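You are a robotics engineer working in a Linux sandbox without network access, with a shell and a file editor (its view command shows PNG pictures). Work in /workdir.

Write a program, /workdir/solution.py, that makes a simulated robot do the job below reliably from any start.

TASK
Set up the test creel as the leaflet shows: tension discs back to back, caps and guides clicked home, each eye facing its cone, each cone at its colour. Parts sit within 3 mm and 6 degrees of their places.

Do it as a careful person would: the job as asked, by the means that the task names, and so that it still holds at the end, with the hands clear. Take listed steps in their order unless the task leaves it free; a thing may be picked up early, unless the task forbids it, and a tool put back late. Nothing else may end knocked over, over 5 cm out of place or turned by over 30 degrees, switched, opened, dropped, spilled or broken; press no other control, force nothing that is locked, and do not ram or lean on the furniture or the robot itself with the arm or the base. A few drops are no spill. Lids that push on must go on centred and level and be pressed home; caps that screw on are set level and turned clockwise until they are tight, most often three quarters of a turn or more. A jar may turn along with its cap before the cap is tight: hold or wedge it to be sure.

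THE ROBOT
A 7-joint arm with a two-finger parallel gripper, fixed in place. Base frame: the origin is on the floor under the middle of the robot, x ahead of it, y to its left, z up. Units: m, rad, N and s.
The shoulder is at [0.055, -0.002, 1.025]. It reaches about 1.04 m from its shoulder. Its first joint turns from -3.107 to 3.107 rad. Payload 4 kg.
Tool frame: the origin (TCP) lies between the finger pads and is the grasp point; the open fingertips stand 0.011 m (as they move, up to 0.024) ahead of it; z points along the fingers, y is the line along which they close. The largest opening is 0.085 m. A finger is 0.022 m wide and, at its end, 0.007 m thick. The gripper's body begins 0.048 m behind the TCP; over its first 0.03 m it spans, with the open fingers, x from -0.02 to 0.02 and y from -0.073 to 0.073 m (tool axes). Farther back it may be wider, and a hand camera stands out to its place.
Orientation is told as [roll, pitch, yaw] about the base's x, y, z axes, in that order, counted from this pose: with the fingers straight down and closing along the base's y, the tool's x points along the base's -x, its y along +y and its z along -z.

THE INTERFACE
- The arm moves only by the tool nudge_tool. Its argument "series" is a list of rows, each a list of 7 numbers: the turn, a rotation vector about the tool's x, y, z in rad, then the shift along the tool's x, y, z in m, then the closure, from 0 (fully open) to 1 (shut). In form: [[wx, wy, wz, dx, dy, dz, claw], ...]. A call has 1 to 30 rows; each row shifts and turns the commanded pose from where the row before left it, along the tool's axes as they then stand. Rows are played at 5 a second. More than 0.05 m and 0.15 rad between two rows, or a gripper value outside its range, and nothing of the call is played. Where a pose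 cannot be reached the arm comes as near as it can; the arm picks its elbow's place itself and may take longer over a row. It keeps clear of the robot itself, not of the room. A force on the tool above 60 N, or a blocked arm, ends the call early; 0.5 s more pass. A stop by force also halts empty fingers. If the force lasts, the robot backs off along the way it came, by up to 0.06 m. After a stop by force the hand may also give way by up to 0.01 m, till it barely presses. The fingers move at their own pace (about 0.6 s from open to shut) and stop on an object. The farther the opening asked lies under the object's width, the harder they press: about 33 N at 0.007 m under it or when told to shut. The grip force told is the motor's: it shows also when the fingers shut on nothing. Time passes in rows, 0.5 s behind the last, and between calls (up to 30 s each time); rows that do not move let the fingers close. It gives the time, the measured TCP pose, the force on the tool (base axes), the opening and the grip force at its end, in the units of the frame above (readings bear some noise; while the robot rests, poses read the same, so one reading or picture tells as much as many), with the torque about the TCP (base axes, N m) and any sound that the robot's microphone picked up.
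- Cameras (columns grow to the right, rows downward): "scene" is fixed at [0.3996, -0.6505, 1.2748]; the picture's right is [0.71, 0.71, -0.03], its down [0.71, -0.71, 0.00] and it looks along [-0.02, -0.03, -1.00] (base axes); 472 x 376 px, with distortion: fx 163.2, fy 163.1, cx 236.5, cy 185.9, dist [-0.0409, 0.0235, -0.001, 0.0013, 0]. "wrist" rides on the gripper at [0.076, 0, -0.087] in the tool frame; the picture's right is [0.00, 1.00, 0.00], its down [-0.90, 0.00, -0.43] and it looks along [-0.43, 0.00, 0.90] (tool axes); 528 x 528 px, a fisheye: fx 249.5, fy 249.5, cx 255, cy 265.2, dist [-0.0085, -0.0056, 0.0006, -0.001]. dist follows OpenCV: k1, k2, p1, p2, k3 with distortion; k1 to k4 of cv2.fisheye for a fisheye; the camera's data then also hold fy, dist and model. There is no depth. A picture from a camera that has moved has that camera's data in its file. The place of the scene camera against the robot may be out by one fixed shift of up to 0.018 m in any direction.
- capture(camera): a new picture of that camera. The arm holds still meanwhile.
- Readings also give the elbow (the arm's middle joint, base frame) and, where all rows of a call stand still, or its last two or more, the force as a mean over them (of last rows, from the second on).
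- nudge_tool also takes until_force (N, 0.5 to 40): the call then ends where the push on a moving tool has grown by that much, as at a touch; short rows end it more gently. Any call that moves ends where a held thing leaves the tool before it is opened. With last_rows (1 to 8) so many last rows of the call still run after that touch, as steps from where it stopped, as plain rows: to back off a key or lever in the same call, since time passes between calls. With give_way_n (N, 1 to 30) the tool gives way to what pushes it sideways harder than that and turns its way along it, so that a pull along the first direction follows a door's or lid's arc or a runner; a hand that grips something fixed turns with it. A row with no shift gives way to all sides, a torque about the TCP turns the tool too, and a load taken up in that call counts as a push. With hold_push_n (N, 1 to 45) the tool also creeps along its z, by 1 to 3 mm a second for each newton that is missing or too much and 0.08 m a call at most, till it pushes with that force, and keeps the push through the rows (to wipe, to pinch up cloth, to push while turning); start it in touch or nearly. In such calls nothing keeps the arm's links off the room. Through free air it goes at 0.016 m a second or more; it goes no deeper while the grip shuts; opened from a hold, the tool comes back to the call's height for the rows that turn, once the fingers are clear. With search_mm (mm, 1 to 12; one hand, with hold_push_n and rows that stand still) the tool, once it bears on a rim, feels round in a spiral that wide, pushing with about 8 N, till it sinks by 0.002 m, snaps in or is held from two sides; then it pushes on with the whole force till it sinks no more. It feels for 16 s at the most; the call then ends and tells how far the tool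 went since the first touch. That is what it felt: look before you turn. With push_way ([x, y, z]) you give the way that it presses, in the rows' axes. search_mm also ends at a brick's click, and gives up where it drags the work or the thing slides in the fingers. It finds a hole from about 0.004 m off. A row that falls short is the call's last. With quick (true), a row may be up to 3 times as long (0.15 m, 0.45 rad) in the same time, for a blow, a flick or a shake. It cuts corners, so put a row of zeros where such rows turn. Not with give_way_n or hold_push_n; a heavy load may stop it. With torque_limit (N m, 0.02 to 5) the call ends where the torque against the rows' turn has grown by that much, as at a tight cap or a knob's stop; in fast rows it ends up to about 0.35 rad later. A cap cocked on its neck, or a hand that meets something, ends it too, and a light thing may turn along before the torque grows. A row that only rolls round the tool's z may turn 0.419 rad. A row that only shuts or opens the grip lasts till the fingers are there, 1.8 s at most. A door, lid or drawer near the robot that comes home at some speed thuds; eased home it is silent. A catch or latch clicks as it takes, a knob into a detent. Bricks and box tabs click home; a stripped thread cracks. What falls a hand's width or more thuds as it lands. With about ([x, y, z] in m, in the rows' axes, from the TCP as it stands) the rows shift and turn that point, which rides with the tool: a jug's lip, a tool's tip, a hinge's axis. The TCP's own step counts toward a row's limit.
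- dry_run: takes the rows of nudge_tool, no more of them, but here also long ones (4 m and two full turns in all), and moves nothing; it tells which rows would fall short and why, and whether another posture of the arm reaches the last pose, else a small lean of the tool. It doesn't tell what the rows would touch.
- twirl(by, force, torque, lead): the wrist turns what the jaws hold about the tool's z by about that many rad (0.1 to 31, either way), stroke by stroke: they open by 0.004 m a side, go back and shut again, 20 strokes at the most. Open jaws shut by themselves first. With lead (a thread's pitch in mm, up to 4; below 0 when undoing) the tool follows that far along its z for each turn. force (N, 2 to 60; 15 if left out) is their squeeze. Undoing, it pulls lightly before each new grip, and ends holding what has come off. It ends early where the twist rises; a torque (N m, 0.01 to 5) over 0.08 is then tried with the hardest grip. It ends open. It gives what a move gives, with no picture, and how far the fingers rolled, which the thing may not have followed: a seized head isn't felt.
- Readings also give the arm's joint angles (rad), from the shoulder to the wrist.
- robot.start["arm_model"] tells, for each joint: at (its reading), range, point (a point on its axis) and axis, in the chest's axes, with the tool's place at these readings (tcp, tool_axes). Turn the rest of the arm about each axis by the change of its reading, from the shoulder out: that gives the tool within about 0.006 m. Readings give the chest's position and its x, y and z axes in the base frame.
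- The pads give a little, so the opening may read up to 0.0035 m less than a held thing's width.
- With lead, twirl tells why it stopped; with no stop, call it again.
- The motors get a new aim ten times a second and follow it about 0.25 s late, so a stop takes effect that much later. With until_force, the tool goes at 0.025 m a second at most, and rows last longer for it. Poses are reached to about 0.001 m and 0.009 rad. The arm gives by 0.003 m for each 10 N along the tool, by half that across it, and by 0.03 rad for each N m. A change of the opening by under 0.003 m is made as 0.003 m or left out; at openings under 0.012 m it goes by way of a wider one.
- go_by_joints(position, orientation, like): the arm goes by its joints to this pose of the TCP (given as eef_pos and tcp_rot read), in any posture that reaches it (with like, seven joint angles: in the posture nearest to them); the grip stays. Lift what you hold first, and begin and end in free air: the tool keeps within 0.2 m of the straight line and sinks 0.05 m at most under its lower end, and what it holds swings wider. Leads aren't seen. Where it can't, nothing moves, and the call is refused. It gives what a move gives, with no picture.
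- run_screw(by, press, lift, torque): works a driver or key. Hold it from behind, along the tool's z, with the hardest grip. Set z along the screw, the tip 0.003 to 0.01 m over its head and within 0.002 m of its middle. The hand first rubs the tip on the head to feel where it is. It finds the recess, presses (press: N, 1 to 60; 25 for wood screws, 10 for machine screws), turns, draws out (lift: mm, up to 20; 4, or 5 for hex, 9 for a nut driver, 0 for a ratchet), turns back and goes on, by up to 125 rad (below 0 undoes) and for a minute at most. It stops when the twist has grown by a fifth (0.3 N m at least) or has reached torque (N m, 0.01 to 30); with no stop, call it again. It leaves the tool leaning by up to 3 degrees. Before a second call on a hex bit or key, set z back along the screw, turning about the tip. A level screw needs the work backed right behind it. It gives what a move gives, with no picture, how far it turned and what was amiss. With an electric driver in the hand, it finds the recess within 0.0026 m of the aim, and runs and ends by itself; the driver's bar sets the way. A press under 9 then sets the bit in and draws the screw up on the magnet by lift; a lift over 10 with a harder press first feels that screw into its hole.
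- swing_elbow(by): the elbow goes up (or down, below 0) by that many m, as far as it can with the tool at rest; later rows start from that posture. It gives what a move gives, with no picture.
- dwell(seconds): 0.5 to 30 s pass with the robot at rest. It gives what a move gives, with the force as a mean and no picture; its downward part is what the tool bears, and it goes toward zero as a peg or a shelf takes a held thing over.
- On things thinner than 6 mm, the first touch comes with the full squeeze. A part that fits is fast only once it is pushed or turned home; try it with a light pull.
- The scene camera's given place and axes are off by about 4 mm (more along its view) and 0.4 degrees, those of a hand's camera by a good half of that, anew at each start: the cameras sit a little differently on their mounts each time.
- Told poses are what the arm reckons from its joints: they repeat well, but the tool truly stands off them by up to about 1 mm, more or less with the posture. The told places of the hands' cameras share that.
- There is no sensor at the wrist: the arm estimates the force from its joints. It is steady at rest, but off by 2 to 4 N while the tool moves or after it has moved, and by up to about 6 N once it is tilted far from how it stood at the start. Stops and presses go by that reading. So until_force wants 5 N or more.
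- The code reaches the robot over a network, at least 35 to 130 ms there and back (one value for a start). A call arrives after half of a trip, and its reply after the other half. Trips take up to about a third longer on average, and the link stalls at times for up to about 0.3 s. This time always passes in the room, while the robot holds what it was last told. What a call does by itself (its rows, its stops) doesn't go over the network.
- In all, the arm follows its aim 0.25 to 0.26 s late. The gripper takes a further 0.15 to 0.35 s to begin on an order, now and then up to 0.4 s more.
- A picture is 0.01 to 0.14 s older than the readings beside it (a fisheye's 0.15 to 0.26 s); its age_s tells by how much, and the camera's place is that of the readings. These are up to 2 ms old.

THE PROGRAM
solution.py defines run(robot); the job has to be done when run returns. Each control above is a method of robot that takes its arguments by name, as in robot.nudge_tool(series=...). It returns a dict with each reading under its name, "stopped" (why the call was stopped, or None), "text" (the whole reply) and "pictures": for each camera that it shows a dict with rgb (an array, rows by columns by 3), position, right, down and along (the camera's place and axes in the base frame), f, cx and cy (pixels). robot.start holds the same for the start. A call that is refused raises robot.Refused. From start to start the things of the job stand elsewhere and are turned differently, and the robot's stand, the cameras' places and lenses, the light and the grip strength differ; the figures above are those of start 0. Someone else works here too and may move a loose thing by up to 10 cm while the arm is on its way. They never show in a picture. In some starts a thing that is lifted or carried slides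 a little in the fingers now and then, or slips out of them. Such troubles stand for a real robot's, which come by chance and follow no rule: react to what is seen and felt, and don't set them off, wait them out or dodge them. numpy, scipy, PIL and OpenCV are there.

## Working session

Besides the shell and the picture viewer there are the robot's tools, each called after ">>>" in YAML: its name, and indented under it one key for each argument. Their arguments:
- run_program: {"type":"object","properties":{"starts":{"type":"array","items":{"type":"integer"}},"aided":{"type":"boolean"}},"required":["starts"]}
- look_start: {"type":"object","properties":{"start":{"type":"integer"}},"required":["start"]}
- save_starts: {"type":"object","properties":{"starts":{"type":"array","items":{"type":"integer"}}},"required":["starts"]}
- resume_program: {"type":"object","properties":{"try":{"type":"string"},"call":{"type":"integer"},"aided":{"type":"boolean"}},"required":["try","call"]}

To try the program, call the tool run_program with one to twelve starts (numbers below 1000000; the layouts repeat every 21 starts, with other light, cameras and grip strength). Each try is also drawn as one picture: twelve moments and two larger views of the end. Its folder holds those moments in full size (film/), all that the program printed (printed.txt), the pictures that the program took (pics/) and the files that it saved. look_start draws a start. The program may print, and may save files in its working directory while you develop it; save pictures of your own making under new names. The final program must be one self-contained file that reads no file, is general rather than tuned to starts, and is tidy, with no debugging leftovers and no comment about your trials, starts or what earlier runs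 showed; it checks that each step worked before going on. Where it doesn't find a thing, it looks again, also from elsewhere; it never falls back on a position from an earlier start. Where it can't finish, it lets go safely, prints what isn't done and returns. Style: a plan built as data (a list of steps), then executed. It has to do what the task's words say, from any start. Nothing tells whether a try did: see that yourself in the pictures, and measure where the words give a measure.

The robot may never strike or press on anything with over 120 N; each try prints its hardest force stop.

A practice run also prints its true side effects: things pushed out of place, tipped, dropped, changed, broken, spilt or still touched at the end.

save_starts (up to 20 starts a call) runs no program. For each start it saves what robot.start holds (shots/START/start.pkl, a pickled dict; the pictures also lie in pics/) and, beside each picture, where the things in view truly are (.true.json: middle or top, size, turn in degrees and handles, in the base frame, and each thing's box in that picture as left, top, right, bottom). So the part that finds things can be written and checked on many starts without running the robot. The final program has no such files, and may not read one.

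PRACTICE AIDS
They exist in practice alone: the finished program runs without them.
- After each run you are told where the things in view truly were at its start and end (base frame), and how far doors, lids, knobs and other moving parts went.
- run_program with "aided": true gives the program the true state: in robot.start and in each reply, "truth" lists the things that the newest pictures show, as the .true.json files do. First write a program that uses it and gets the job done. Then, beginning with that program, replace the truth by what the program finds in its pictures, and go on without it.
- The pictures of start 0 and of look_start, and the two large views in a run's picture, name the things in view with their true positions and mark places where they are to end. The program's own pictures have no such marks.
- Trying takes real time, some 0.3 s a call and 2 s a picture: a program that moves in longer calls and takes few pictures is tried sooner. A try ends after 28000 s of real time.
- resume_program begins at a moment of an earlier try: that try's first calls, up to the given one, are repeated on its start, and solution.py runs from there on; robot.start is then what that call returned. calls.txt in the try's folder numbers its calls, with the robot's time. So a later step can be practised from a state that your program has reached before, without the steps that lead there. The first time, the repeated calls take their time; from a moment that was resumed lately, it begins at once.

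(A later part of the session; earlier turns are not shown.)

>>> run_program:
  starts: [1,2,3,4,5,6,7]

```text
start 1: the program ran to its end; ended at 54 s after 40 calls; force stops 0; side effects: none; picture: runs/008_start1/film.png
truly, at the start (base frame, m): tension disc middle [0.585, -0.035, 0.744], turned -127.0 degrees; tension disc middle [0.663, -0.274, 0.744], turned -8.0 degrees; tension weight middle [0.732, -0.231, 0.748], turned -156.0 degrees; pink sample cone middle [0.347, -0.765, 0.792], turned -153.0 degrees; tension disc middle [0.653, -0.143, 0.744], turned -139.0 degrees; tension disc middle [0.58, -0.16, 0.744], turned -161.0 degrees; tension weight middle [0.548, -0.077, 0.748], turned -124.0 degrees; teal sample cone middle [0.106, -0.757, 0.792], turned 137.0 degrees; tension disc middle [0.472, -0.154, 0.744], turned -124.0 degrees; tension disc middle [0.41, -0.265, 0.744], turned -164.0 degrees; tension weight middle [0.297, -0.424, 0.748], turned 25.0 degrees; yellow sample cone middle [0.398, -0.693, 0.792], turned 124.0 degrees; post cap middle [0.098, -0.526, 0.748], turned -84.0 degrees; eye guide middle [0.258, -0.597, 0.774], turned -136.0 degrees; post cap middle [0.176, -0.503, 0.748], turned 126.0 degrees; eye guide middle [0.215, -0.639, 0.774], turned -136.0 degrees
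truly, at the end (base frame, m): tension disc middle [0.585, -0.035, 0.744], turned -127.0 degrees; tension disc middle [0.663, -0.274, 0.744], turned -8.0 degrees; tension weight middle [0.732, -0.231, 0.748], turned -156.0 degrees; pink sample cone middle [0.347, -0.765, 0.792], turned -153.0 degrees; tension disc middle [0.653, -0.143, 0.744], turned -139.0 degrees; tension disc middle [0.58, -0.16, 0.744], turned -161.0 degrees; tension weight middle [0.548, -0.077, 0.748], turned -124.0 degrees; teal sample cone middle [0.106, -0.757, 0.792], turned 137.0 degrees; tension disc middle [0.472, -0.154, 0.744], turned -124.0 degrees; tension disc middle [0.41, -0.265, 0.744], turned -164.0 degrees; tension weight middle [0.297, -0.424, 0.748], turned 25.0 degrees; yellow sample cone middle [0.398, -0.693, 0.792], turned 124.0 degrees; post cap middle [0.098, -0.526, 0.748], turned -84.0 degrees; eye guide middle [0.258, -0.597, 0.774], turned -136.0 degrees; post cap middle [0.176, -0.503, 0.748], turned 126.0 degrees; eye guide middle [0.215, -0.639, 0.774], turned -136.0 degrees
[ 0.4432 -0.4409  0.7547] 45.12 [-0.4  1.1  0.7  4.1 -3.3 -0.4] 0.96 {'yellow': -0.1, 'teal': 0.0, 'pink': 0.1}
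real 48 cpu 3

start 2: the program ran to its end; ended at 57 s after 40 calls; force stops 0; side effects: none; picture: runs/008_start2/film.png
truly, at the start (base frame, m): tension disc middle [0.566, -0.052, 0.744], turned -115.0 degrees; tension disc middle [0.741, -0.172, 0.744], turned -103.0 degrees; tension weight middle [0.458, -0.067, 0.748], turned -157.0 degrees; pink sample cone middle [0.248, -0.695, 0.792], turned 80.0 degrees; tension disc middle [0.534, -0.111, 0.744], turned -134.0 degrees; tension disc middle [0.613, -0.156, 0.744], turned -122.0 degrees; tension weight middle [0.516, -0.028, 0.748], turned -3.0 degrees; teal sample cone middle [0.264, -0.835, 0.792], turned 146.0 degrees; tension disc middle [0.471, -0.139, 0.744], turned -100.0 degrees; tension disc middle [0.425, -0.21, 0.744], turned 60.0 degrees; tension weight middle [0.367, -0.169, 0.748], turned 119.0 degrees; yellow sample cone middle [0.277, -0.596, 0.792], turned 130.0 degrees; post cap middle [0.178, -0.391, 0.748], turned 153.0 degrees; eye guide middle [0.209, -0.568, 0.774], turned -154.0 degrees; post cap middle [0.113, -0.415, 0.748], turned 105.0 degrees; eye guide middle [0.155, -0.594, 0.774], turned -154.0 degrees
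truly, at the end (base frame, m): tension disc middle [0.566, -0.052, 0.744], turned -115.0 degrees; tension disc middle [0.741, -0.172, 0.744], turned -103.0 degrees; tension weight middle [0.458, -0.067, 0.748], turned -157.0 degrees; pink sample cone middle [0.248, -0.695, 0.792], turned 80.0 degrees; tension disc middle [0.534, -0.111, 0.744], turned -134.0 degrees; tension disc middle [0.613, -0.156, 0.744], turned -122.0 degrees; tension weight middle [0.516, -0.028, 0.748], turned -3.0 degrees; teal sample cone middle [0.264, -0.835, 0.792], turned 146.0 degrees; tension disc middle [0.471, -0.139, 0.744], turned -100.0 degrees; tension disc middle [0.425, -0.21, 0.744], turned 60.0 degrees; tension weight middle [0.367, -0.169, 0.748], turned 119.0 degrees; yellow sample cone middle [0.277, -0.596, 0.792], turned 130.0 degrees; post cap middle [0.178, -0.391, 0.748], turned 153.0 degrees; eye guide middle [0.209, -0.568, 0.774], turned -154.0 degrees; post cap middle [0.113, -0.415, 0.748], turned 105.0 degrees; eye guide middle [0.155, -0.594, 0.774], turned -154.0 degrees
[ 0.4056 -0.4077  0.7538] 44.98 [ 2.1 -0.9  0.9  0.4 -1.1  1.7] 0.98 {'yellow': -0.1, 'teal': 0.0, 'pink': 0.1}
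real 48 cpu 3

start 3: the program ran to its end; ended at 57 s after 40 calls; force stops 0; side effects: none; picture: runs/008_start3/film.png
truly, at the start (base frame, m): tension disc middle [0.696, 0.028, 0.744], turned -158.0 degrees; tension disc middle [0.752, -0.163, 0.744], turned -99.0 degrees; tension weight middle [0.713, -0.273, 0.748], turned 168.0 degrees; pink sample cone middle [0.421, -0.573, 0.792], turned -114.0 degrees; tension disc middle [0.743, -0.02, 0.744], turned -159.0 degrees; tension disc middle [0.629, -0.086, 0.744], turned -147.0 degrees; tension weight middle [0.779, -0.259, 0.748], turned -138.0 degrees; teal sample cone middle [0.357, -0.729, 0.792], turned 89.0 degrees; tension disc middle [0.526, -0.096, 0.744], turned -145.0 degrees; tension disc middle [0.658, -0.202, 0.744], turned -2.0 degrees; tension weight middle [0.39, -0.188, 0.748], turned 47.0 degrees; yellow sample cone middle [0.521, -0.483, 0.792], turned 164.0 degrees; post cap middle [0.335, -0.218, 0.748], turned -142.0 degrees; eye guide middle [0.265, -0.386, 0.774], turned -122.0 degrees; post cap middle [0.23, -0.32, 0.748], turned -71.0 degrees; eye guide middle [0.233, -0.437, 0.774], turned -122.0 degrees
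truly, at the end (base frame, m): tension disc middle [0.696, 0.028, 0.744], turned -158.0 degrees; tension disc middle [0.752, -0.163, 0.744], turned -99.0 degrees; tension weight middle [0.713, -0.273, 0.748], turned 168.0 degrees; pink sample cone middle [0.421, -0.573, 0.792], turned -114.0 degrees; tension disc middle [0.743, -0.02, 0.744], turned -159.0 degrees; tension disc middle [0.629, -0.086, 0.744], turned -147.0 degrees; tension weight middle [0.779, -0.259, 0.748], turned -138.0 degrees; teal sample cone middle [0.357, -0.729, 0.792], turned 89.0 degrees; tension disc middle [0.526, -0.096, 0.744], turned -145.0 degrees; tension disc middle [0.658, -0.202, 0.744], turned -2.0 degrees; tension weight middle [0.39, -0.188, 0.748], turned 47.0 degrees; yellow sample cone middle [0.521, -0.483, 0.792], turned 164.0 degrees; post cap middle [0.335, -0.218, 0.748], turned -142.0 degrees; eye guide middle [0.265, -0.386, 0.774], turned -122.0 degrees; post cap middle [0.23, -0.32, 0.748], turned -71.0 degrees; eye guide middle [0.233, -0.437, 0.774], turned -122.0 degrees
[ 0.5127 -0.2998  0.7547] 44.92 [-0.4 -0.8 -3.7 -2.7  0.2  0.3] 0.98 {'yellow': -0.1, 'teal': 0.0, 'pink': 0.1}
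real 45 cpu 3

start 4: the program ran to its end; ended at 57 s after 40 calls; force stops 0; side effects: none; picture: runs/008_start4/film.png
truly, at the start (base frame, m): tension disc middle [0.676, 0.036, 0.744], turned -157.0 degrees; tension disc middle [0.815, -0.102, 0.744], turned -27.0 degrees; tension weight middle [0.671, -0.294, 0.748], turned -130.0 degrees; pink sample cone middle [0.46, -0.682, 0.792], turned -105.0 degrees; tension disc middle [0.662, -0.038, 0.744], turned -162.0 degrees; tension disc middle [0.737, -0.215, 0.744], turned 83.0 degrees; tension weight middle [0.634, -0.244, 0.748], turned 156.0 degrees; teal sample cone middle [0.304, -0.692, 0.792], turned -27.0 degrees; tension disc middle [0.701, -0.13, 0.744], turned -170.0 degrees; tension disc middle [0.56, -0.105, 0.744], turned 134.0 degrees; tension weight middle [0.589, -0.031, 0.748], turned 75.0 degrees; yellow sample cone middle [0.407, -0.59, 0.792], turned 90.0 degrees; post cap middle [0.299, -0.441, 0.748], turned 169.0 degrees; eye guide middle [0.306, -0.526, 0.774], turned -136.0 degrees; post cap middle [0.218, -0.397, 0.748], turned -23.0 degrees; eye guide middle [0.262, -0.568, 0.774], turned -136.0 degrees
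truly, at the end (base frame, m): tension disc middle [0.676, 0.036, 0.744], turned -157.0 degrees; tension disc middle [0.815, -0.102, 0.744], turned -27.0 degrees; tension weight middle [0.671, -0.294, 0.748], turned -130.0 degrees; pink sample cone middle [0.46, -0.682, 0.792], turned -105.0 degrees; tension disc middle [0.662, -0.038, 0.744], turned -162.0 degrees; tension disc middle [0.737, -0.215, 0.744], turned 83.0 degrees; tension weight middle [0.634, -0.244, 0.748], turned 156.0 degrees; teal sample cone middle [0.304, -0.692, 0.792], turned -27.0 degrees; tension disc middle [0.701, -0.13, 0.744], turned -170.0 degrees; tension disc middle [0.56, -0.105, 0.744], turned 134.0 degrees; tension weight middle [0.589, -0.031, 0.748], turned 75.0 degrees; yellow sample cone middle [0.407, -0.59, 0.792], turned 90.0 degrees; post cap middle [0.299, -0.441, 0.748], turned 169.0 degrees; eye guide middle [0.306, -0.526, 0.774], turned -136.0 degrees; post cap middle [0.218, -0.397, 0.748], turned -23.0 degrees; eye guide middle [0.262, -0.568, 0.774], turned -136.0 degrees
[ 0.5131 -0.3723  0.7541] 44.89 [ 1.6  1.  -6.9 -0.6  4.   0.7] 0.97 {'yellow': -0.1, 'teal': 0.0, 'pink': 0.1}
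real 48 cpu 3

start 5: the program ran to its end; ended at 57 s after 40 calls; force stops 0; side effects: none; picture: runs/008_start5/film.png
truly, at the start (base frame, m): tension disc middle [0.698, -0.17, 0.744], turned -102.0 degrees; tension disc middle [0.727, -0.079, 0.744], turned 90.0 degrees; tension weight middle [0.569, -0.058, 0.748], turned 159.0 degrees; pink sample cone middle [0.289, -0.66, 0.792], turned -146.0 degrees; tension disc middle [0.529, -0.09, 0.744], turned -149.0 degrees; tension disc middle [0.649, -0.067, 0.744], turned 166.0 degrees; tension weight middle [0.601, -0.014, 0.748], turned -157.0 degrees; teal sample cone middle [0.493, -0.791, 0.792], turned 41.0 degrees; tension disc middle [0.572, -0.138, 0.744], turned -161.0 degrees; tension disc middle [0.616, -0.203, 0.744], turned 153.0 degrees; tension weight middle [0.71, -0.294, 0.748], turned 52.0 degrees; yellow sample cone middle [0.468, -0.689, 0.792], turned 140.0 degrees; post cap middle [0.294, -0.353, 0.748], turned 174.0 degrees; eye guide middle [0.325, -0.523, 0.774], turned -135.0 degrees; post cap middle [0.344, -0.598, 0.748], turned -157.0 degrees; eye guide middle [0.283, -0.566, 0.774], turned -135.0 degrees
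truly, at the end (base frame, m): tension disc middle [0.698, -0.17, 0.744], turned -102.0 degrees; tension disc middle [0.727, -0.079, 0.744], turned 90.0 degrees; tension weight middle [0.569, -0.058, 0.748], turned 159.0 degrees; pink sample cone middle [0.289, -0.66, 0.792], turned -146.0 degrees; tension disc middle [0.529, -0.09, 0.744], turned -149.0 degrees; tension disc middle [0.649, -0.067, 0.744], turned 166.0 degrees; tension weight middle [0.601, -0.014, 0.748], turned -157.0 degrees; teal sample cone middle [0.493, -0.791, 0.792], turned 41.0 degrees; tension disc middle [0.572, -0.138, 0.744], turned -161.0 degrees; tension disc middle [0.616, -0.203, 0.744], turned 153.0 degrees; tension weight middle [0.71, -0.294, 0.748], turned 52.0 degrees; yellow sample cone middle [0.468, -0.689, 0.792], turned 140.0 degrees; post cap middle [0.294, -0.353, 0.748], turned 174.0 degrees; eye guide middle [0.325, -0.523, 0.774], turned -135.0 degrees; post cap middle [0.344, -0.598, 0.748], turned -157.0 degrees; eye guide middle [0.283, -0.566, 0.774], turned -135.0 degrees
[ 0.5134 -0.37    0.7539] 44.98 [ 1.8  1.5 -1.   3.7  1.4 -1. ] 0.98 {'yellow': -0.1, 'teal': 0.0, 'pink': 0.1}
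real 48 cpu 3

start 6: the program ran to its end; ended at 54 s after 40 calls; force stops 0; side effects: none; picture: runs/008_start6/film.png
truly, at the start (base frame, m): tension disc middle [0.686, 0.031, 0.744], turned -100.0 degrees; tension disc middle [0.752, -0.03, 0.744], turned 57.0 degrees; tension weight middle [0.758, -0.339, 0.748], turned 155.0 degrees; pink sample cone middle [0.457, -0.626, 0.792], turned -121.0 degrees; tension disc middle [0.692, -0.175, 0.744], turned -160.0 degrees; tension disc middle [0.809, -0.136, 0.744], turned -101.0 degrees; tension weight middle [0.541, -0.169, 0.748], turned 31.0 degrees; teal sample cone middle [0.334, -0.603, 0.792], turned -177.0 degrees; tension disc middle [0.69, -0.079, 0.744], turned -158.0 degrees; tension disc middle [0.585, -0.108, 0.744], turned 179.0 degrees; tension weight middle [0.602, -0.012, 0.748], turned 46.0 degrees; yellow sample cone middle [0.418, -0.548, 0.792], turned 137.0 degrees; post cap middle [0.366, -0.29, 0.748], turned -156.0 degrees; eye guide middle [0.368, -0.454, 0.774], turned -135.0 degrees; post cap middle [0.203, -0.48, 0.748], turned -78.0 degrees; eye guide middle [0.325, -0.496, 0.774], turned -135.0 degrees
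truly, at the end (base frame, m): tension disc middle [0.686, 0.031, 0.744], turned -100.0 degrees; tension disc middle [0.752, -0.03, 0.744], turned 57.0 degrees; tension weight middle [0.758, -0.339, 0.748], turned 155.0 degrees; pink sample cone middle [0.457, -0.626, 0.792], turned -121.0 degrees; tension disc middle [0.692, -0.175, 0.744], turned -160.0 degrees; tension disc middle [0.809, -0.136, 0.744], turned -101.0 degrees; tension weight middle [0.541, -0.169, 0.748], turned 31.0 degrees; teal sample cone middle [0.334, -0.603, 0.792], turned -177.0 degrees; tension disc middle [0.69, -0.079, 0.744], turned -158.0 degrees; tension disc middle [0.585, -0.108, 0.744], turned 179.0 degrees; tension weight middle [0.602, -0.012, 0.748], turned 46.0 degrees; yellow sample cone middle [0.418, -0.548, 0.792], turned 137.0 degrees; post cap middle [0.366, -0.29, 0.748], turned -156.0 degrees; eye guide middle [0.368, -0.454, 0.774], turned -135.0 degrees; post cap middle [0.203, -0.48, 0.748], turned -78.0 degrees; eye guide middle [0.325, -0.496, 0.774], turned -135.0 degrees
[ 0.5476 -0.3355  0.7541] 44.87 [ 2.1 -1.4  0.9 -2.   0.2  0.7] 1.0 {'yellow': -0.1, 'teal': 0.0, 'pink': 0.1}
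real 45 cpu 3

start 7: the program ran to its end; ended at 54 s after 40 calls; force stops 0; side effects: none; picture: runs/008_start7/film.png
truly, at the start (base frame, m): tension disc middle [0.399, 0.343, 0.744], turned -87.0 degrees; tension disc middle [0.679, 0.393, 0.744], turned -175.0 degrees; tension weight middle [0.4, 0.451, 0.748], turned -112.0 degrees; pink sample cone middle [0.74, -0.19, 0.792], turned -2.0 degrees; tension disc middle [0.535, 0.335, 0.744], turned -90.0 degrees; tension disc middle [0.585, 0.389, 0.744], turned 167.0 degrees; tension weight middle [0.712, 0.306, 0.748], turned 33.0 degrees; teal sample cone middle [0.657, -0.255, 0.792], turned -110.0 degrees; tension disc middle [0.404, 0.246, 0.744], turned -68.0 degrees; tension disc middle [0.656, 0.336, 0.744], turned -89.0 degrees; tension weight middle [0.716, 0.183, 0.748], turned 13.0 degrees; yellow sample cone middle [0.737, -0.078, 0.792], turned -99.0 degrees; post cap middle [0.387, -0.057, 0.748], turned -154.0 degrees; eye guide middle [0.534, -0.165, 0.774], turned -70.0 degrees; post cap middle [0.455, -0.152, 0.748], turned -153.0 degrees; eye guide middle [0.554, -0.221, 0.774], turned -70.0 degrees
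truly, at the end (base frame, m): tension disc middle [0.399, 0.343, 0.744], turned -87.0 degrees; tension disc middle [0.679, 0.393, 0.744], turned -175.0 degrees; pink sample cone middle [0.74, -0.19, 0.792], turned -2.0 degrees; tension disc middle [0.535, 0.335, 0.744], turned -90.0 degrees; tension disc middle [0.585, 0.389, 0.744], turned 167.0 degrees; tension weight middle [0.712, 0.306, 0.748], turned 33.0 degrees; teal sample cone middle [0.657, -0.255, 0.792], turned -110.0 degrees; tension disc middle [0.404, 0.246, 0.744], turned -68.0 degrees; tension disc middle [0.656, 0.336, 0.744], turned -89.0 degrees; tension weight middle [0.716, 0.183, 0.748], turned 13.0 degrees; yellow sample cone middle [0.737, -0.078, 0.792], turned -99.0 degrees; post cap middle [0.387, -0.057, 0.748], turned -154.0 degrees; eye guide middle [0.534, -0.165, 0.774], turned -70.0 degrees; post cap middle [0.455, -0.152, 0.748], turned -153.0 degrees; eye guide middle [0.554, -0.221, 0.774], turned -70.0 degrees; post cap middle [0.455, -0.34, 0.748], turned -39.0 degrees
[0.5756 0.0999 0.7536] 89.72 [ 1.  -0.2 -3.7  4.4  0.6  3.1] 0.99 {'yellow': -0.1, 'teal': 0.0, 'pink': 0.1}
real 46 cpu 3
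```

```bash
cd /workdir && ls -la . src runs && cat src/a_head.py src/b_geom.py
```

```text
.:
total 96
drwxr-xr-x  8 agent agent  4096 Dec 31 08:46 .
drwxr-xr-x 22 root  root   4096 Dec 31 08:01 ..
-rw-r--r--  1 agent agent  2657 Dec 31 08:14 cam.py
-rw-r--r--  1 agent agent   815 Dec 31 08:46 dev_rec.py
-rw-r--r--  1 agent agent  1706 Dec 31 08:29 geo.pkl
-rw-r--r--  1 agent agent  3701 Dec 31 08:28 geo.py
-rw-r--r--  1 agent agent   813 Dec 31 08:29 geo2.py
-rw-r--r--  1 agent agent  2781 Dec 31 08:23 lib0.py
drwxr-xr-x  2 agent agent  4096 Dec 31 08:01 pics
drwxr-xr-x 14 agent agent  4096 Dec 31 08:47 runs
drwxr-xr-x 23 agent agent  4096 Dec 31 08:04 shots
-rw-r--r--  1 agent agent 25905 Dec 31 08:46 solution.py
drwxr-xr-x  2 agent agent  4096 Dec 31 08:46 src
drwxr-xr-x  3 agent agent  4096 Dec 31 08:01 start0
-rw-r--r--  1 agent agent  1068 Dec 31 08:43 t1.py
-rw-r--r--  1 agent agent   934 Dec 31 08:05 tab.py
drwxr-xr-x  2 agent agent  4096 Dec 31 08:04 v

runs:
total 56
drwxr-xr-x 14 agent agent 4096 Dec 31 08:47 .
drwxr-xr-x  8 agent agent 4096 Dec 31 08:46 ..
drwxr-xr-x  3 agent agent 4096 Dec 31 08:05 003_start9
drwxr-xr-x  4 agent agent 4096 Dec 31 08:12 004_start0
drwxr-xr-x  4 agent agent 4096 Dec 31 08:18 005_start0
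drwxr-xr-x  4 agent agent 4096 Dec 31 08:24 006_start0
drwxr-xr-x  4 agent agent 4096 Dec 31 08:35 007_start0
drwxr-xr-x  4 agent agent 4096 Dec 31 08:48 008_start1
drwxr-xr-x  4 agent agent 4096 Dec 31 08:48 008_start2
drwxr-xr-x  4 agent agent 4096 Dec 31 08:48 008_start3
drwxr-xr-x  4 agent agent 4096 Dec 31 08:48 008_start4
drwxr-xr-x  4 agent agent 4096 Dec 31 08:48 008_start5
drwxr-xr-x  4 agent agent 4096 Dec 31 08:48 008_start6
drwxr-xr-x  4 agent agent 4096 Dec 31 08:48 008_start7

src:
total 44
drwxr-xr-x 2 agent agent 4096 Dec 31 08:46 .
drwxr-xr-x 8 agent agent 4096 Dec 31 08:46 ..
-rw-r--r-- 1 agent agent 1456 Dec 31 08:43 a_head.py
-rw-r--r-- 1 agent agent 4985 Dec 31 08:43 b_geom.py
-rw-r--r-- 1 agent agent 8285 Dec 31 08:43 c_view.py
-rw-r--r-- 1 agent agent 3928 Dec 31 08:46 d_creel.py
-rw-r--r-- 1 agent agent 5472 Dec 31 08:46 g_arm.py
"""Sets up the test creel: discs, weights, caps, eye guides and cones, in the leaflet's order.

The hand camera does the measuring. It is calibrated on the creel itself; every part is found by fitting its outline
to the pictures, on the bench, again in the fingers, and a last time on its seat.
"""
from dataclasses import dataclass, field, replace

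import cv2
import numpy as np
from scipy import ndimage
from scipy.optimize import least_squares, linear_sum_assignment
from scipy.spatial.transform import Rotation

UP = np.array([0.0, 0.0, 1.0])
USUAL_BENCH_HEIGHT = 0.74       # only seeds the search; the height is then measured on the creel

# The creel, from the middle of its top: x along the rows, y toward the guide sockets, z up.
BOARD_HALF = np.array([0.155, 0.100])
BOARD_THICKNESS = 0.014
LEFT, MIDDLE, RIGHT = COLUMNS = (0.1, 0.0, -0.1)
SOCKET_ROW, POST_ROW, LABEL_ROW, PEG_ROW = 0.070, 0.012, -0.024, -0.062
SOCKET_TOP, SHOULDER_TOP, POST_TOP, PEG_TOP = 0.014, 0.016, 0.058, 0.065
BOSS_RADIUS = 0.0088
LABEL_HALF = np.array([0.0273, 0.0083])
CONE_COLOURS = ("yellow", "teal", "pink")

# Hue (middle and half range, in degrees) and least saturation, after white balance.
COLOURS = {"green": (152, 22, 0.12), "red": (358, 11, 0.48), "brass": (46, 11, 0.40), "wood": (33, 8, 0.30),
           "yellow": (51, 10, 0.35), "teal": (187, 13, 0.35), "pink": (338, 15, 0.14)}


class Trouble(Exception):
    """A step did not work out as planned."""


# ---------------------------------------------------------------------------------------------------- geometry

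def turn(vector):
    return Rotation.from_rotvec(vector).as_matrix()


def spin(angle):
    return turn(angle * UP)


def unit(vectors):
    return vectors / (np.linalg.norm(vectors, axis=-1, keepdims=True) + 1e-12)


def wrap(angle, period=2 * np.pi):
    return (angle + period / 2) % period - period / 2


def across(a, b):
    """Horizontal distance."""
    return np.linalg.norm(np.asarray(a)[..., :2] - np.asarray(b)[..., :2], axis=-1)


@dataclass(frozen=True, eq=False)
class Pose:
    p: np.ndarray
    R: np.ndarray = field(default_factory=lambda: np.eye(3))

    def __call__(self, points):
        return np.asarray(points) @ self.R.T + self.p

    def __matmul__(self, other):
        return Pose(self(other.p), self.R @ other.R)

    def inverse(self):
        return Pose(-self.p @ self.R, self.R.T)

    def local(self, points):
        return (np.asarray(points) - self.p) @ self.R

    def shifted(self, by):
        return Pose(self.p + by, self.R)

    @property
    def yaw(self):
        return np.arctan2(self.R[1, 0], self.R[0, 0])


def circle(centre, radius, count, first=(1, 0, 0), second=(0, 1, 0)):
    """Edge samples of a circle: rows of point and tangent."""
    angle = np.linspace(0, 2 * np.pi, count, endpoint=False)[:, None]
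    cos, sin = np.cos(angle), np.sin(angle)
    return np.hstack([centre + radius * (cos * first + sin * second), cos * second - sin * first])


def line(start, end, spacing):
    """Edge samples of a straight line: rows of point and tangent."""
    start, way = np.asarray(start, float), np.subtract(end, start)
    count = max(1, round(np.linalg.norm(way) / spacing))
    share = (np.arange(count)[:, None] + 0.5) / count
    return np.hstack([start + share * way, np.tile(unit(way), (count, 1))])


def rectangle(centre, half, spacing):
    corners = [np.add(centre, [sx * half[0], sy * half[1], 0]) for sx, sy in ((1, 1), (-1, 1), (-1, -1), (1, -1))]
    return np.vstack([line(corners[i - 1], corners[i], spacing) for i in range(4)])


class Grid:
    """A level raster in a frame: columns grow with its x, rows with its y."""

    def __init__(self, frame, half, cell):
        self.frame, self.half, self.cell = frame, np.asarray(half, float), cell
        x, y = np.meshgrid(*(np.arange(-h, h, cell) for h in self.half))
        self.points = frame(np.dstack([x, y, 0 * x])).astype(np.float32)

    def pixel(self, points):
        return (self.frame.local(points)[..., :2] + self.half) / self.cell


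# ---------------------------------------------------------------------------------------------------- the hand

FULL_OPENING = 0.085
FINGER_HALF_WIDTH = 0.011
WRIST_LENGTH = 0.31             # from the TCP back to the wrist's centre
WRIST_REACH = 0.715             # from the shoulder, with the elbow still a little bent
CAMERA_IN_TOOL = np.array([0.076, 0.0, -0.087])


def tip_ahead(opening):
    """How far the fingertips stand ahead of the TCP; they swing on links."""
    link = 0.05715
    return 0.0243 - link + np.sqrt(link ** 2 - (opening / 2 - 0.0056) ** 2)


def hand_boxes(opening):
    """The hand as boxes (low corner, high corner) in the tool frame; the two fingers come first."""
    tip, inner = tip_ahead(opening), opening / 2
    sided = [((-FINGER_HALF_WIDTH, inner, tip - 0.038), (FINGER_HALF_WIDTH, inner + 0.008, tip)),
             ((-0.008, inner + 0.007, tip - 0.040), (0.008, inner + 0.015, tip - 0.004)),
             ((-0.019, inner, tip - 0.062), (0.019, inner + 0.034, tip - 0.038)),
             ((-0.020, inner / 2, -0.085), (0.020, 0.066 + opening / 12, tip - 0.056))]
    boxes = []
    for (x0, y0, z0), (x1, y1, z1) in sided:
        boxes += [((x0, y0, z0), (x1, y1, z1)), ((x0, -y1, z0), (x1, -y0, z1))]
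    boxes += [((-0.020, -0.040, -0.085), (0.020, 0.040, -0.048)),       # palm
              ((-0.060, -0.045, -0.360), (0.042, 0.045, -0.082)),       # body and wrist
              ((0.040, -0.018, -0.125), (0.103, 0.018, -0.080)),        # camera
              ((0.040, -0.050, -0.190), (0.092, 0.050, -0.125))]        # sensor head
    return np.array(boxes)


@dataclass(frozen=True, eq=False)
class Hold:
    """A pose of the tool: the camera points to `yaw`, and `tilt` leans the fingertips that way."""
    p: np.ndarray
    yaw: float
    tilt: float = 0.0

    @property
    def pose(self):
        return Pose(self.p, spin(self.yaw) @ turn([0, -self.tilt, 0]) @ np.diag([1.0, -1.0, -1.0]))

    def shifted(self, by):
        return replace(self, p=self.p + by)

    def at_height(self, z):
        return self.shifted((z - self.p[2]) * UP)

    def with_camera_at(self, point):
        return self.shifted(point - self.pose(CAMERA_IN_TOOL))

    def toward(self, other, share):
        return Hold(self.p + share * (other.p - self.p), self.yaw + share * (other.yaw - self.yaw),
                    self.tilt + share * (other.tilt - self.tilt))
```

```bash
cd /workdir && cat src/c_view.py src/d_creel.py
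```

```text
# ---------------------------------------------------------------------------------------------------- pictures

def white_balance(rgb):
    """Channel gains that make the picture's many grey surfaces neutral."""
    pixels = rgb[::3, ::3].reshape(-1, 3).astype(np.float32)
    pixels = pixels[(pixels.min(1) > 70) & (pixels.max(1) < 245)]
    gains = np.ones(3, np.float32)
    for limit in (0.22, 0.12, 0.07):
        balanced = pixels * gains
        grey = pixels[np.ptp(balanced, axis=1) < limit * balanced.max(1)]
        if len(grey) > 100:
            gains = 1 / np.median(grey / grey.mean(1, keepdims=True), axis=0)
    return gains


def sample(image, pixels):
    """The image's values at fractional pixel places."""
    flat = np.asarray(pixels, np.float32).reshape(len(pixels), -1, 2)
    values = cv2.remap(image, flat, None, cv2.INTER_CUBIC, borderMode=cv2.BORDER_REPLICATE)
    return values.reshape(pixels.shape[:-1] + image.shape[2:])


def colour_mask(hsv, colour):
    hue, saturation, value = np.moveaxis(hsv, -1, 0)
    if colour == "black":
        return (value < 75) & (saturation * value < 22)
    if colour == "grey":
        return (value > 60) & (saturation < 0.14)
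    middle, spread, least = COLOURS[colour]
    return (np.abs(wrap(hue - middle, 360)) < spread) & (saturation > least) & (value > 25)


class View:
    """A picture with its camera. One of the hand camera also knows the tool's pose and the fingers' opening."""

    def __init__(self, picture, gains, tool=None, opening=None, mount=np.zeros(6)):
        self.picture, self.tool, self.opening = picture, tool, opening
        self.rgb = np.asarray(picture["rgb"], np.float32) * gains
        self.hsv = cv2.cvtColor(cv2.GaussianBlur(self.rgb, (0, 0), 0.7), cv2.COLOR_RGB2HSV)
        self.focal = np.array([picture["f"], picture.get("fy", picture["f"])])
        self.centre = np.array([picture["cx"], picture["cy"]])
        self.dist = np.asarray(picture.get("dist", np.zeros(5)), float)
        self.fisheye = picture.get("model") == "fisheye"
        self.remount(mount)

    def remount(self, mount):
        """Corrects the camera's told place by a shift and a turn in its own axes."""
        told = np.array([self.picture[name] for name in ("right", "down", "along")], float)
        self.position = self.picture["position"] + mount[:3] @ told
        self.axes = turn(mount[3:]) @ told

    def _stretch(self, angle):
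        return np.polyval([*self.dist[3::-1], 1], angle ** 2)

    def project(self, points):
        x, y, z = np.moveaxis((points - self.position) @ self.axes.T, -1, 0)
        if self.fisheye:
            radius = np.hypot(x, y) + 1e-12
            angle = np.arctan2(radius, z)
            scale = angle * self._stretch(angle) / radius
            u, v = x * scale, y * scale
        else:
            k1, k2, p1, p2, k3 = self.dist
            x, y = x / np.maximum(z, 1e-3), y / np.maximum(z, 1e-3)
            r2 = x * x + y * y
            scale = 1 + r2 * (k1 + r2 * (k2 + r2 * k3))
            u = x * scale + 2 * p1 * x * y + p2 * (r2 + 2 * x * x)
            v = y * scale + 2 * p2 * x * y + p1 * (r2 + 2 * y * y)
        return np.stack([u, v], -1) * self.focal + self.centre

    def on_level(self, pixels, z):
        """Where the hand camera's rays through these pixels meet the level z."""
        flat = (pixels - self.centre) / self.focal
        angle = radius = np.linalg.norm(flat, axis=-1, keepdims=True)
        for _ in range(4):
            angle = radius / self._stretch(angle)
        ray = np.concatenate([unit(flat) * np.sin(angle), np.cos(angle)], -1) @ self.axes
        return self.position + ray * (z - self.position[2]) / np.minimum(ray[..., 2:], -1e-3)

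    def sees(self, points, margin=0.001):
        """Which points lie in the picture and are not hidden by the hand."""
        pixels = self.project(points)
        seen = unit(points - self.position) @ self.axes[2] > (0.52 if self.fisheye else 0.42)
        seen &= ((pixels > 3) & (pixels < np.array(self.rgb.shape[1::-1]) - 4)).all(-1)
        if self.tool is not None:
            eye = self.tool.local(self.position)
            pace = 1 / (self.tool.local(points[seen]) - eye + 1e-12).T
            free = np.ones(pace.shape[1], bool)
            for low, high in hand_boxes(self.opening)[:-2]:
                a, b = (low - margin - eye)[:, None] * pace, (high + margin - eye)[:, None] * pace
                free &= np.maximum(np.minimum(a, b).max(0), 0) > np.minimum(np.maximum(a, b).min(0), 1)
            seen[seen] = free
        return seen

    def plan(self, grid):
        """The picture as laid on a level grid, and where it is valid."""
        return sample(self.rgb, self.project(grid.points).clip(-9, 999)), self.sees(grid.points, 0.004)

    def trace(self, edges):
        """Edge samples as pixels with their unit normals."""
        pixels = self.project(edges[:, :3])
        along = unit(self.project(edges[:, :3] + 1e-4 * edges[:, 3:]) - pixels)
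        return pixels, along[:, ::-1] * [1, -1]

    def nearest_edges(self, pixels, normals, reach, signed=False):
        """For each pixel, the offset along its normal to the clearest edge within reach, and that edge's contrast.

        With `signed`, only edges count that turn whiter along the normal.
        """
        step, gap = 0.25, 6
        offsets = np.arange(-reach - 1, reach + 1 + step / 2, step)
        profile = sample(self.rgb, pixels[:, None] + offsets[:, None] * normals[:, None])
        if signed:
            white = profile.min(2)
            contrast = (white[:, gap:] - white[:, :-gap]) / 150
        else:
            profile = np.log(np.maximum(profile, 0) + 40)
            contrast = np.sqrt(((profile[:, gap:] - profile[:, :-gap]) ** 2).mean(2))
        before, here, after = contrast[:, :-2], contrast[:, 1:-1], contrast[:, 2:]
        offsets = offsets[gap // 2 + 1:-gap // 2 - 1]
        peaks = np.where((here >= before) & (here > after), here, 0)
        pick = np.arange(len(pixels)), (peaks * np.exp(-0.5 * (offsets / (0.7 * reach)) ** 2)).argmax(1)
        bend = np.minimum(before[pick] - 2 * here[pick] + after[pick], -1e-9)
        return offsets[pick[1]] + step * np.clip(0.5 * (before[pick] - after[pick]) / bend, -1, 1), peaks[pick]


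LEAST_CONTRAST = 0.05
EDGE_NOISE = 0.6                # px


def placed(edges, pose):
    return np.hstack([pose(edges[:, :3]), edges[:, 3:] @ pose.R.T])


def fit_edges(views, outline, arrange, spread, reaches, start=None, signed=False):
    """Finds the values that lay an outline on the edges in the pictures.

    `arrange(values)` gives the outline's pose, `outline(view, pose)` its edge samples in that view. The values are
    expected within `spread` of zero. Returns them with the share of samples that met an edge.
    """
    spread = np.asarray(spread, float)
    scaled = np.zeros(len(spread)) if start is None else start / spread
    support = 0.0
    for reach in reaches:
        pose, matches, total = arrange(scaled * spread), [], 0
        for view in views:
            edges = outline(view, pose)
            edges = edges[view.sees(pose(edges[:, :3]))]
            if len(edges):
                pixels, normals = view.trace(placed(edges, pose))
                offsets, contrast = view.nearest_edges(pixels, normals, reach, signed)
                clear = contrast > LEAST_CONTRAST
                matches.append((view, edges[clear, :3], (pixels + offsets[:, None] * normals)[clear], normals[clear]))
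                total += len(edges)
        if sum(len(match[1]) for match in matches) < 12:
            return scaled * spread, 0.0

        def misses(trial):
            moved = arrange(trial * spread)
            return np.concatenate([((view.project(moved(points)) - found) * normals).sum(1)
                                   for view, points, found, normals in matches])

        def residuals(trial):
            miss, soft = misses(trial), max(reach / 3, 0.5)
            return np.r_[np.sign(miss) * soft * np.sqrt(np.log1p((miss / soft) ** 2)) / EDGE_NOISE, trial]

        scaled = least_squares(residuals, scaled, method="lm", ftol=1e-4, max_nfev=12 * (len(spread) + 1)).x
        support = np.sum(np.abs(misses(scaled)) < 0.8) / total
    return scaled * spread, support


# ---------------------------------------------------------------------------------------------------- the creel

def board_candidates(views, z):
    """Poses of green patches of the board's size, the likeliest first."""
    grid = Grid(Pose(z * UP), (1.1, 1.1), 0.005)
    green = np.zeros(grid.points.shape[:2], np.float32)
    for view in views:
        rgb, valid = view.plan(grid)
        green += colour_mask(cv2.cvtColor(rgb.clip(0), cv2.COLOR_RGB2HSV), "green") & valid
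    green = cv2.GaussianBlur(np.sqrt(green / len(views)), (0, 0), 1)
    around = Grid(Pose(0 * UP), (0.2201, 0.2201), grid.cell).points
    angles, scores = np.radians(np.arange(0, 180, 3)), []
    for angle in angles:
        outside = (np.abs(around @ spin(angle))[..., :2] - BOARD_HALF).max(2)
        board, band = outside < 0, (outside > 0.01) & (outside < 0.04)
        scores.append(cv2.filter2D(green, -1, board / board.sum() - 2.5 * band / band.sum()))
    best, best_angle = np.max(scores, 0), angles[np.argmax(scores, 0)]
    best[across(grid.points, 0 * UP) > 0.9] = 0
    found = []
    while best.max() > 0.2:
        peak = np.unravel_index(best.argmax(), best.shape)
        found.append(Pose(grid.points[peak].astype(float), spin(best_angle[peak])))
        best[across(grid.points, found[-1].p) < 0.2] = 0
    return found


def board_marks(sockets=COLUMNS):
    """Edges of the creel that are white on their inner side: the labels' borders and the tops of empty sockets."""
    labels = [rectangle([x, LABEL_ROW, 0], LABEL_HALF, 0.004) for x in COLUMNS]
    return np.vstack(labels + [circle([x, SOCKET_ROW, SOCKET_TOP], BOSS_RADIUS, 20) for x in sockets])


def nudged(pose, values):
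    """The pose shifted by three values and turned about the vertical by a fourth."""
    return Pose(pose.p + values[:3], spin(values[3]) @ pose.R)


def recognise_board(view, guess):
    """The creel's pose in one picture from above, or None if the green patch does not bear its marks."""
    rim, marks = rectangle(np.zeros(3), BOARD_HALF - 0.0005, 0.008), board_marks()
    values, _ = fit_edges([view], lambda *_: rim, lambda v: nudged(guess, v), (0.02, 0.02, 0.02, 0.1), (12, 8, 4, 2))
    fits = []
    for half_turn in (0, np.pi):
        rough = nudged(guess, values + [0, 0, 0, half_turn])
        fine, support = fit_edges([view], lambda *_: marks, lambda v: nudged(rough, v), (0.003, 0.003, 0.005, 0.02),
                                  (3, 2, 1.5), signed=True)
        fits.append((support, nudged(rough, fine)))
    support, board = max(fits, key=lambda fit: fit[0])
    return board if support > 0.55 else None


def calibrate(views, guess):
    """Fits the creel's pose and the hand camera's mounting error together. Returns both, and the fit's support."""
    marks = board_marks()

    def arrange(values):
        for view in views:
            view.remount(values[4:])
        return nudged(guess, values)

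    spread = (0.01, 0.01, 0.01, 0.03) + (0.003,) * 3 + (0.008,) * 3
    values = np.zeros(10)
    for count in range(2, len(views) + 1):
        values, _ = fit_edges(views[:count], lambda *_: marks, arrange, spread, (9, 5, 2.5), values, signed=True)
    values, support = fit_edges(views, lambda *_: marks, arrange, spread, (2, 1.5), values, signed=True)
    return arrange(values), values[4:], support


def label_columns(views, board):
    """The column of each colour, read from the labels."""
    def share(colour, x):
        spots = board(line([x - 0.02, LABEL_ROW, 0], [x + 0.02, LABEL_ROW, 0], 0.002)[:, :3])
        found = 0
        for view in views:
            u, v = view.project(spots[view.sees(spots)]).round().astype(int).T
            found += colour_mask(view.hsv[v, u], colour).sum()
        return found

    _, order = linear_sum_assignment([[-share(colour, x) for x in COLUMNS] for colour in CONE_COLOURS])
    return {colour: COLUMNS[index] for colour, index in zip(CONE_COLOURS, order)}
```

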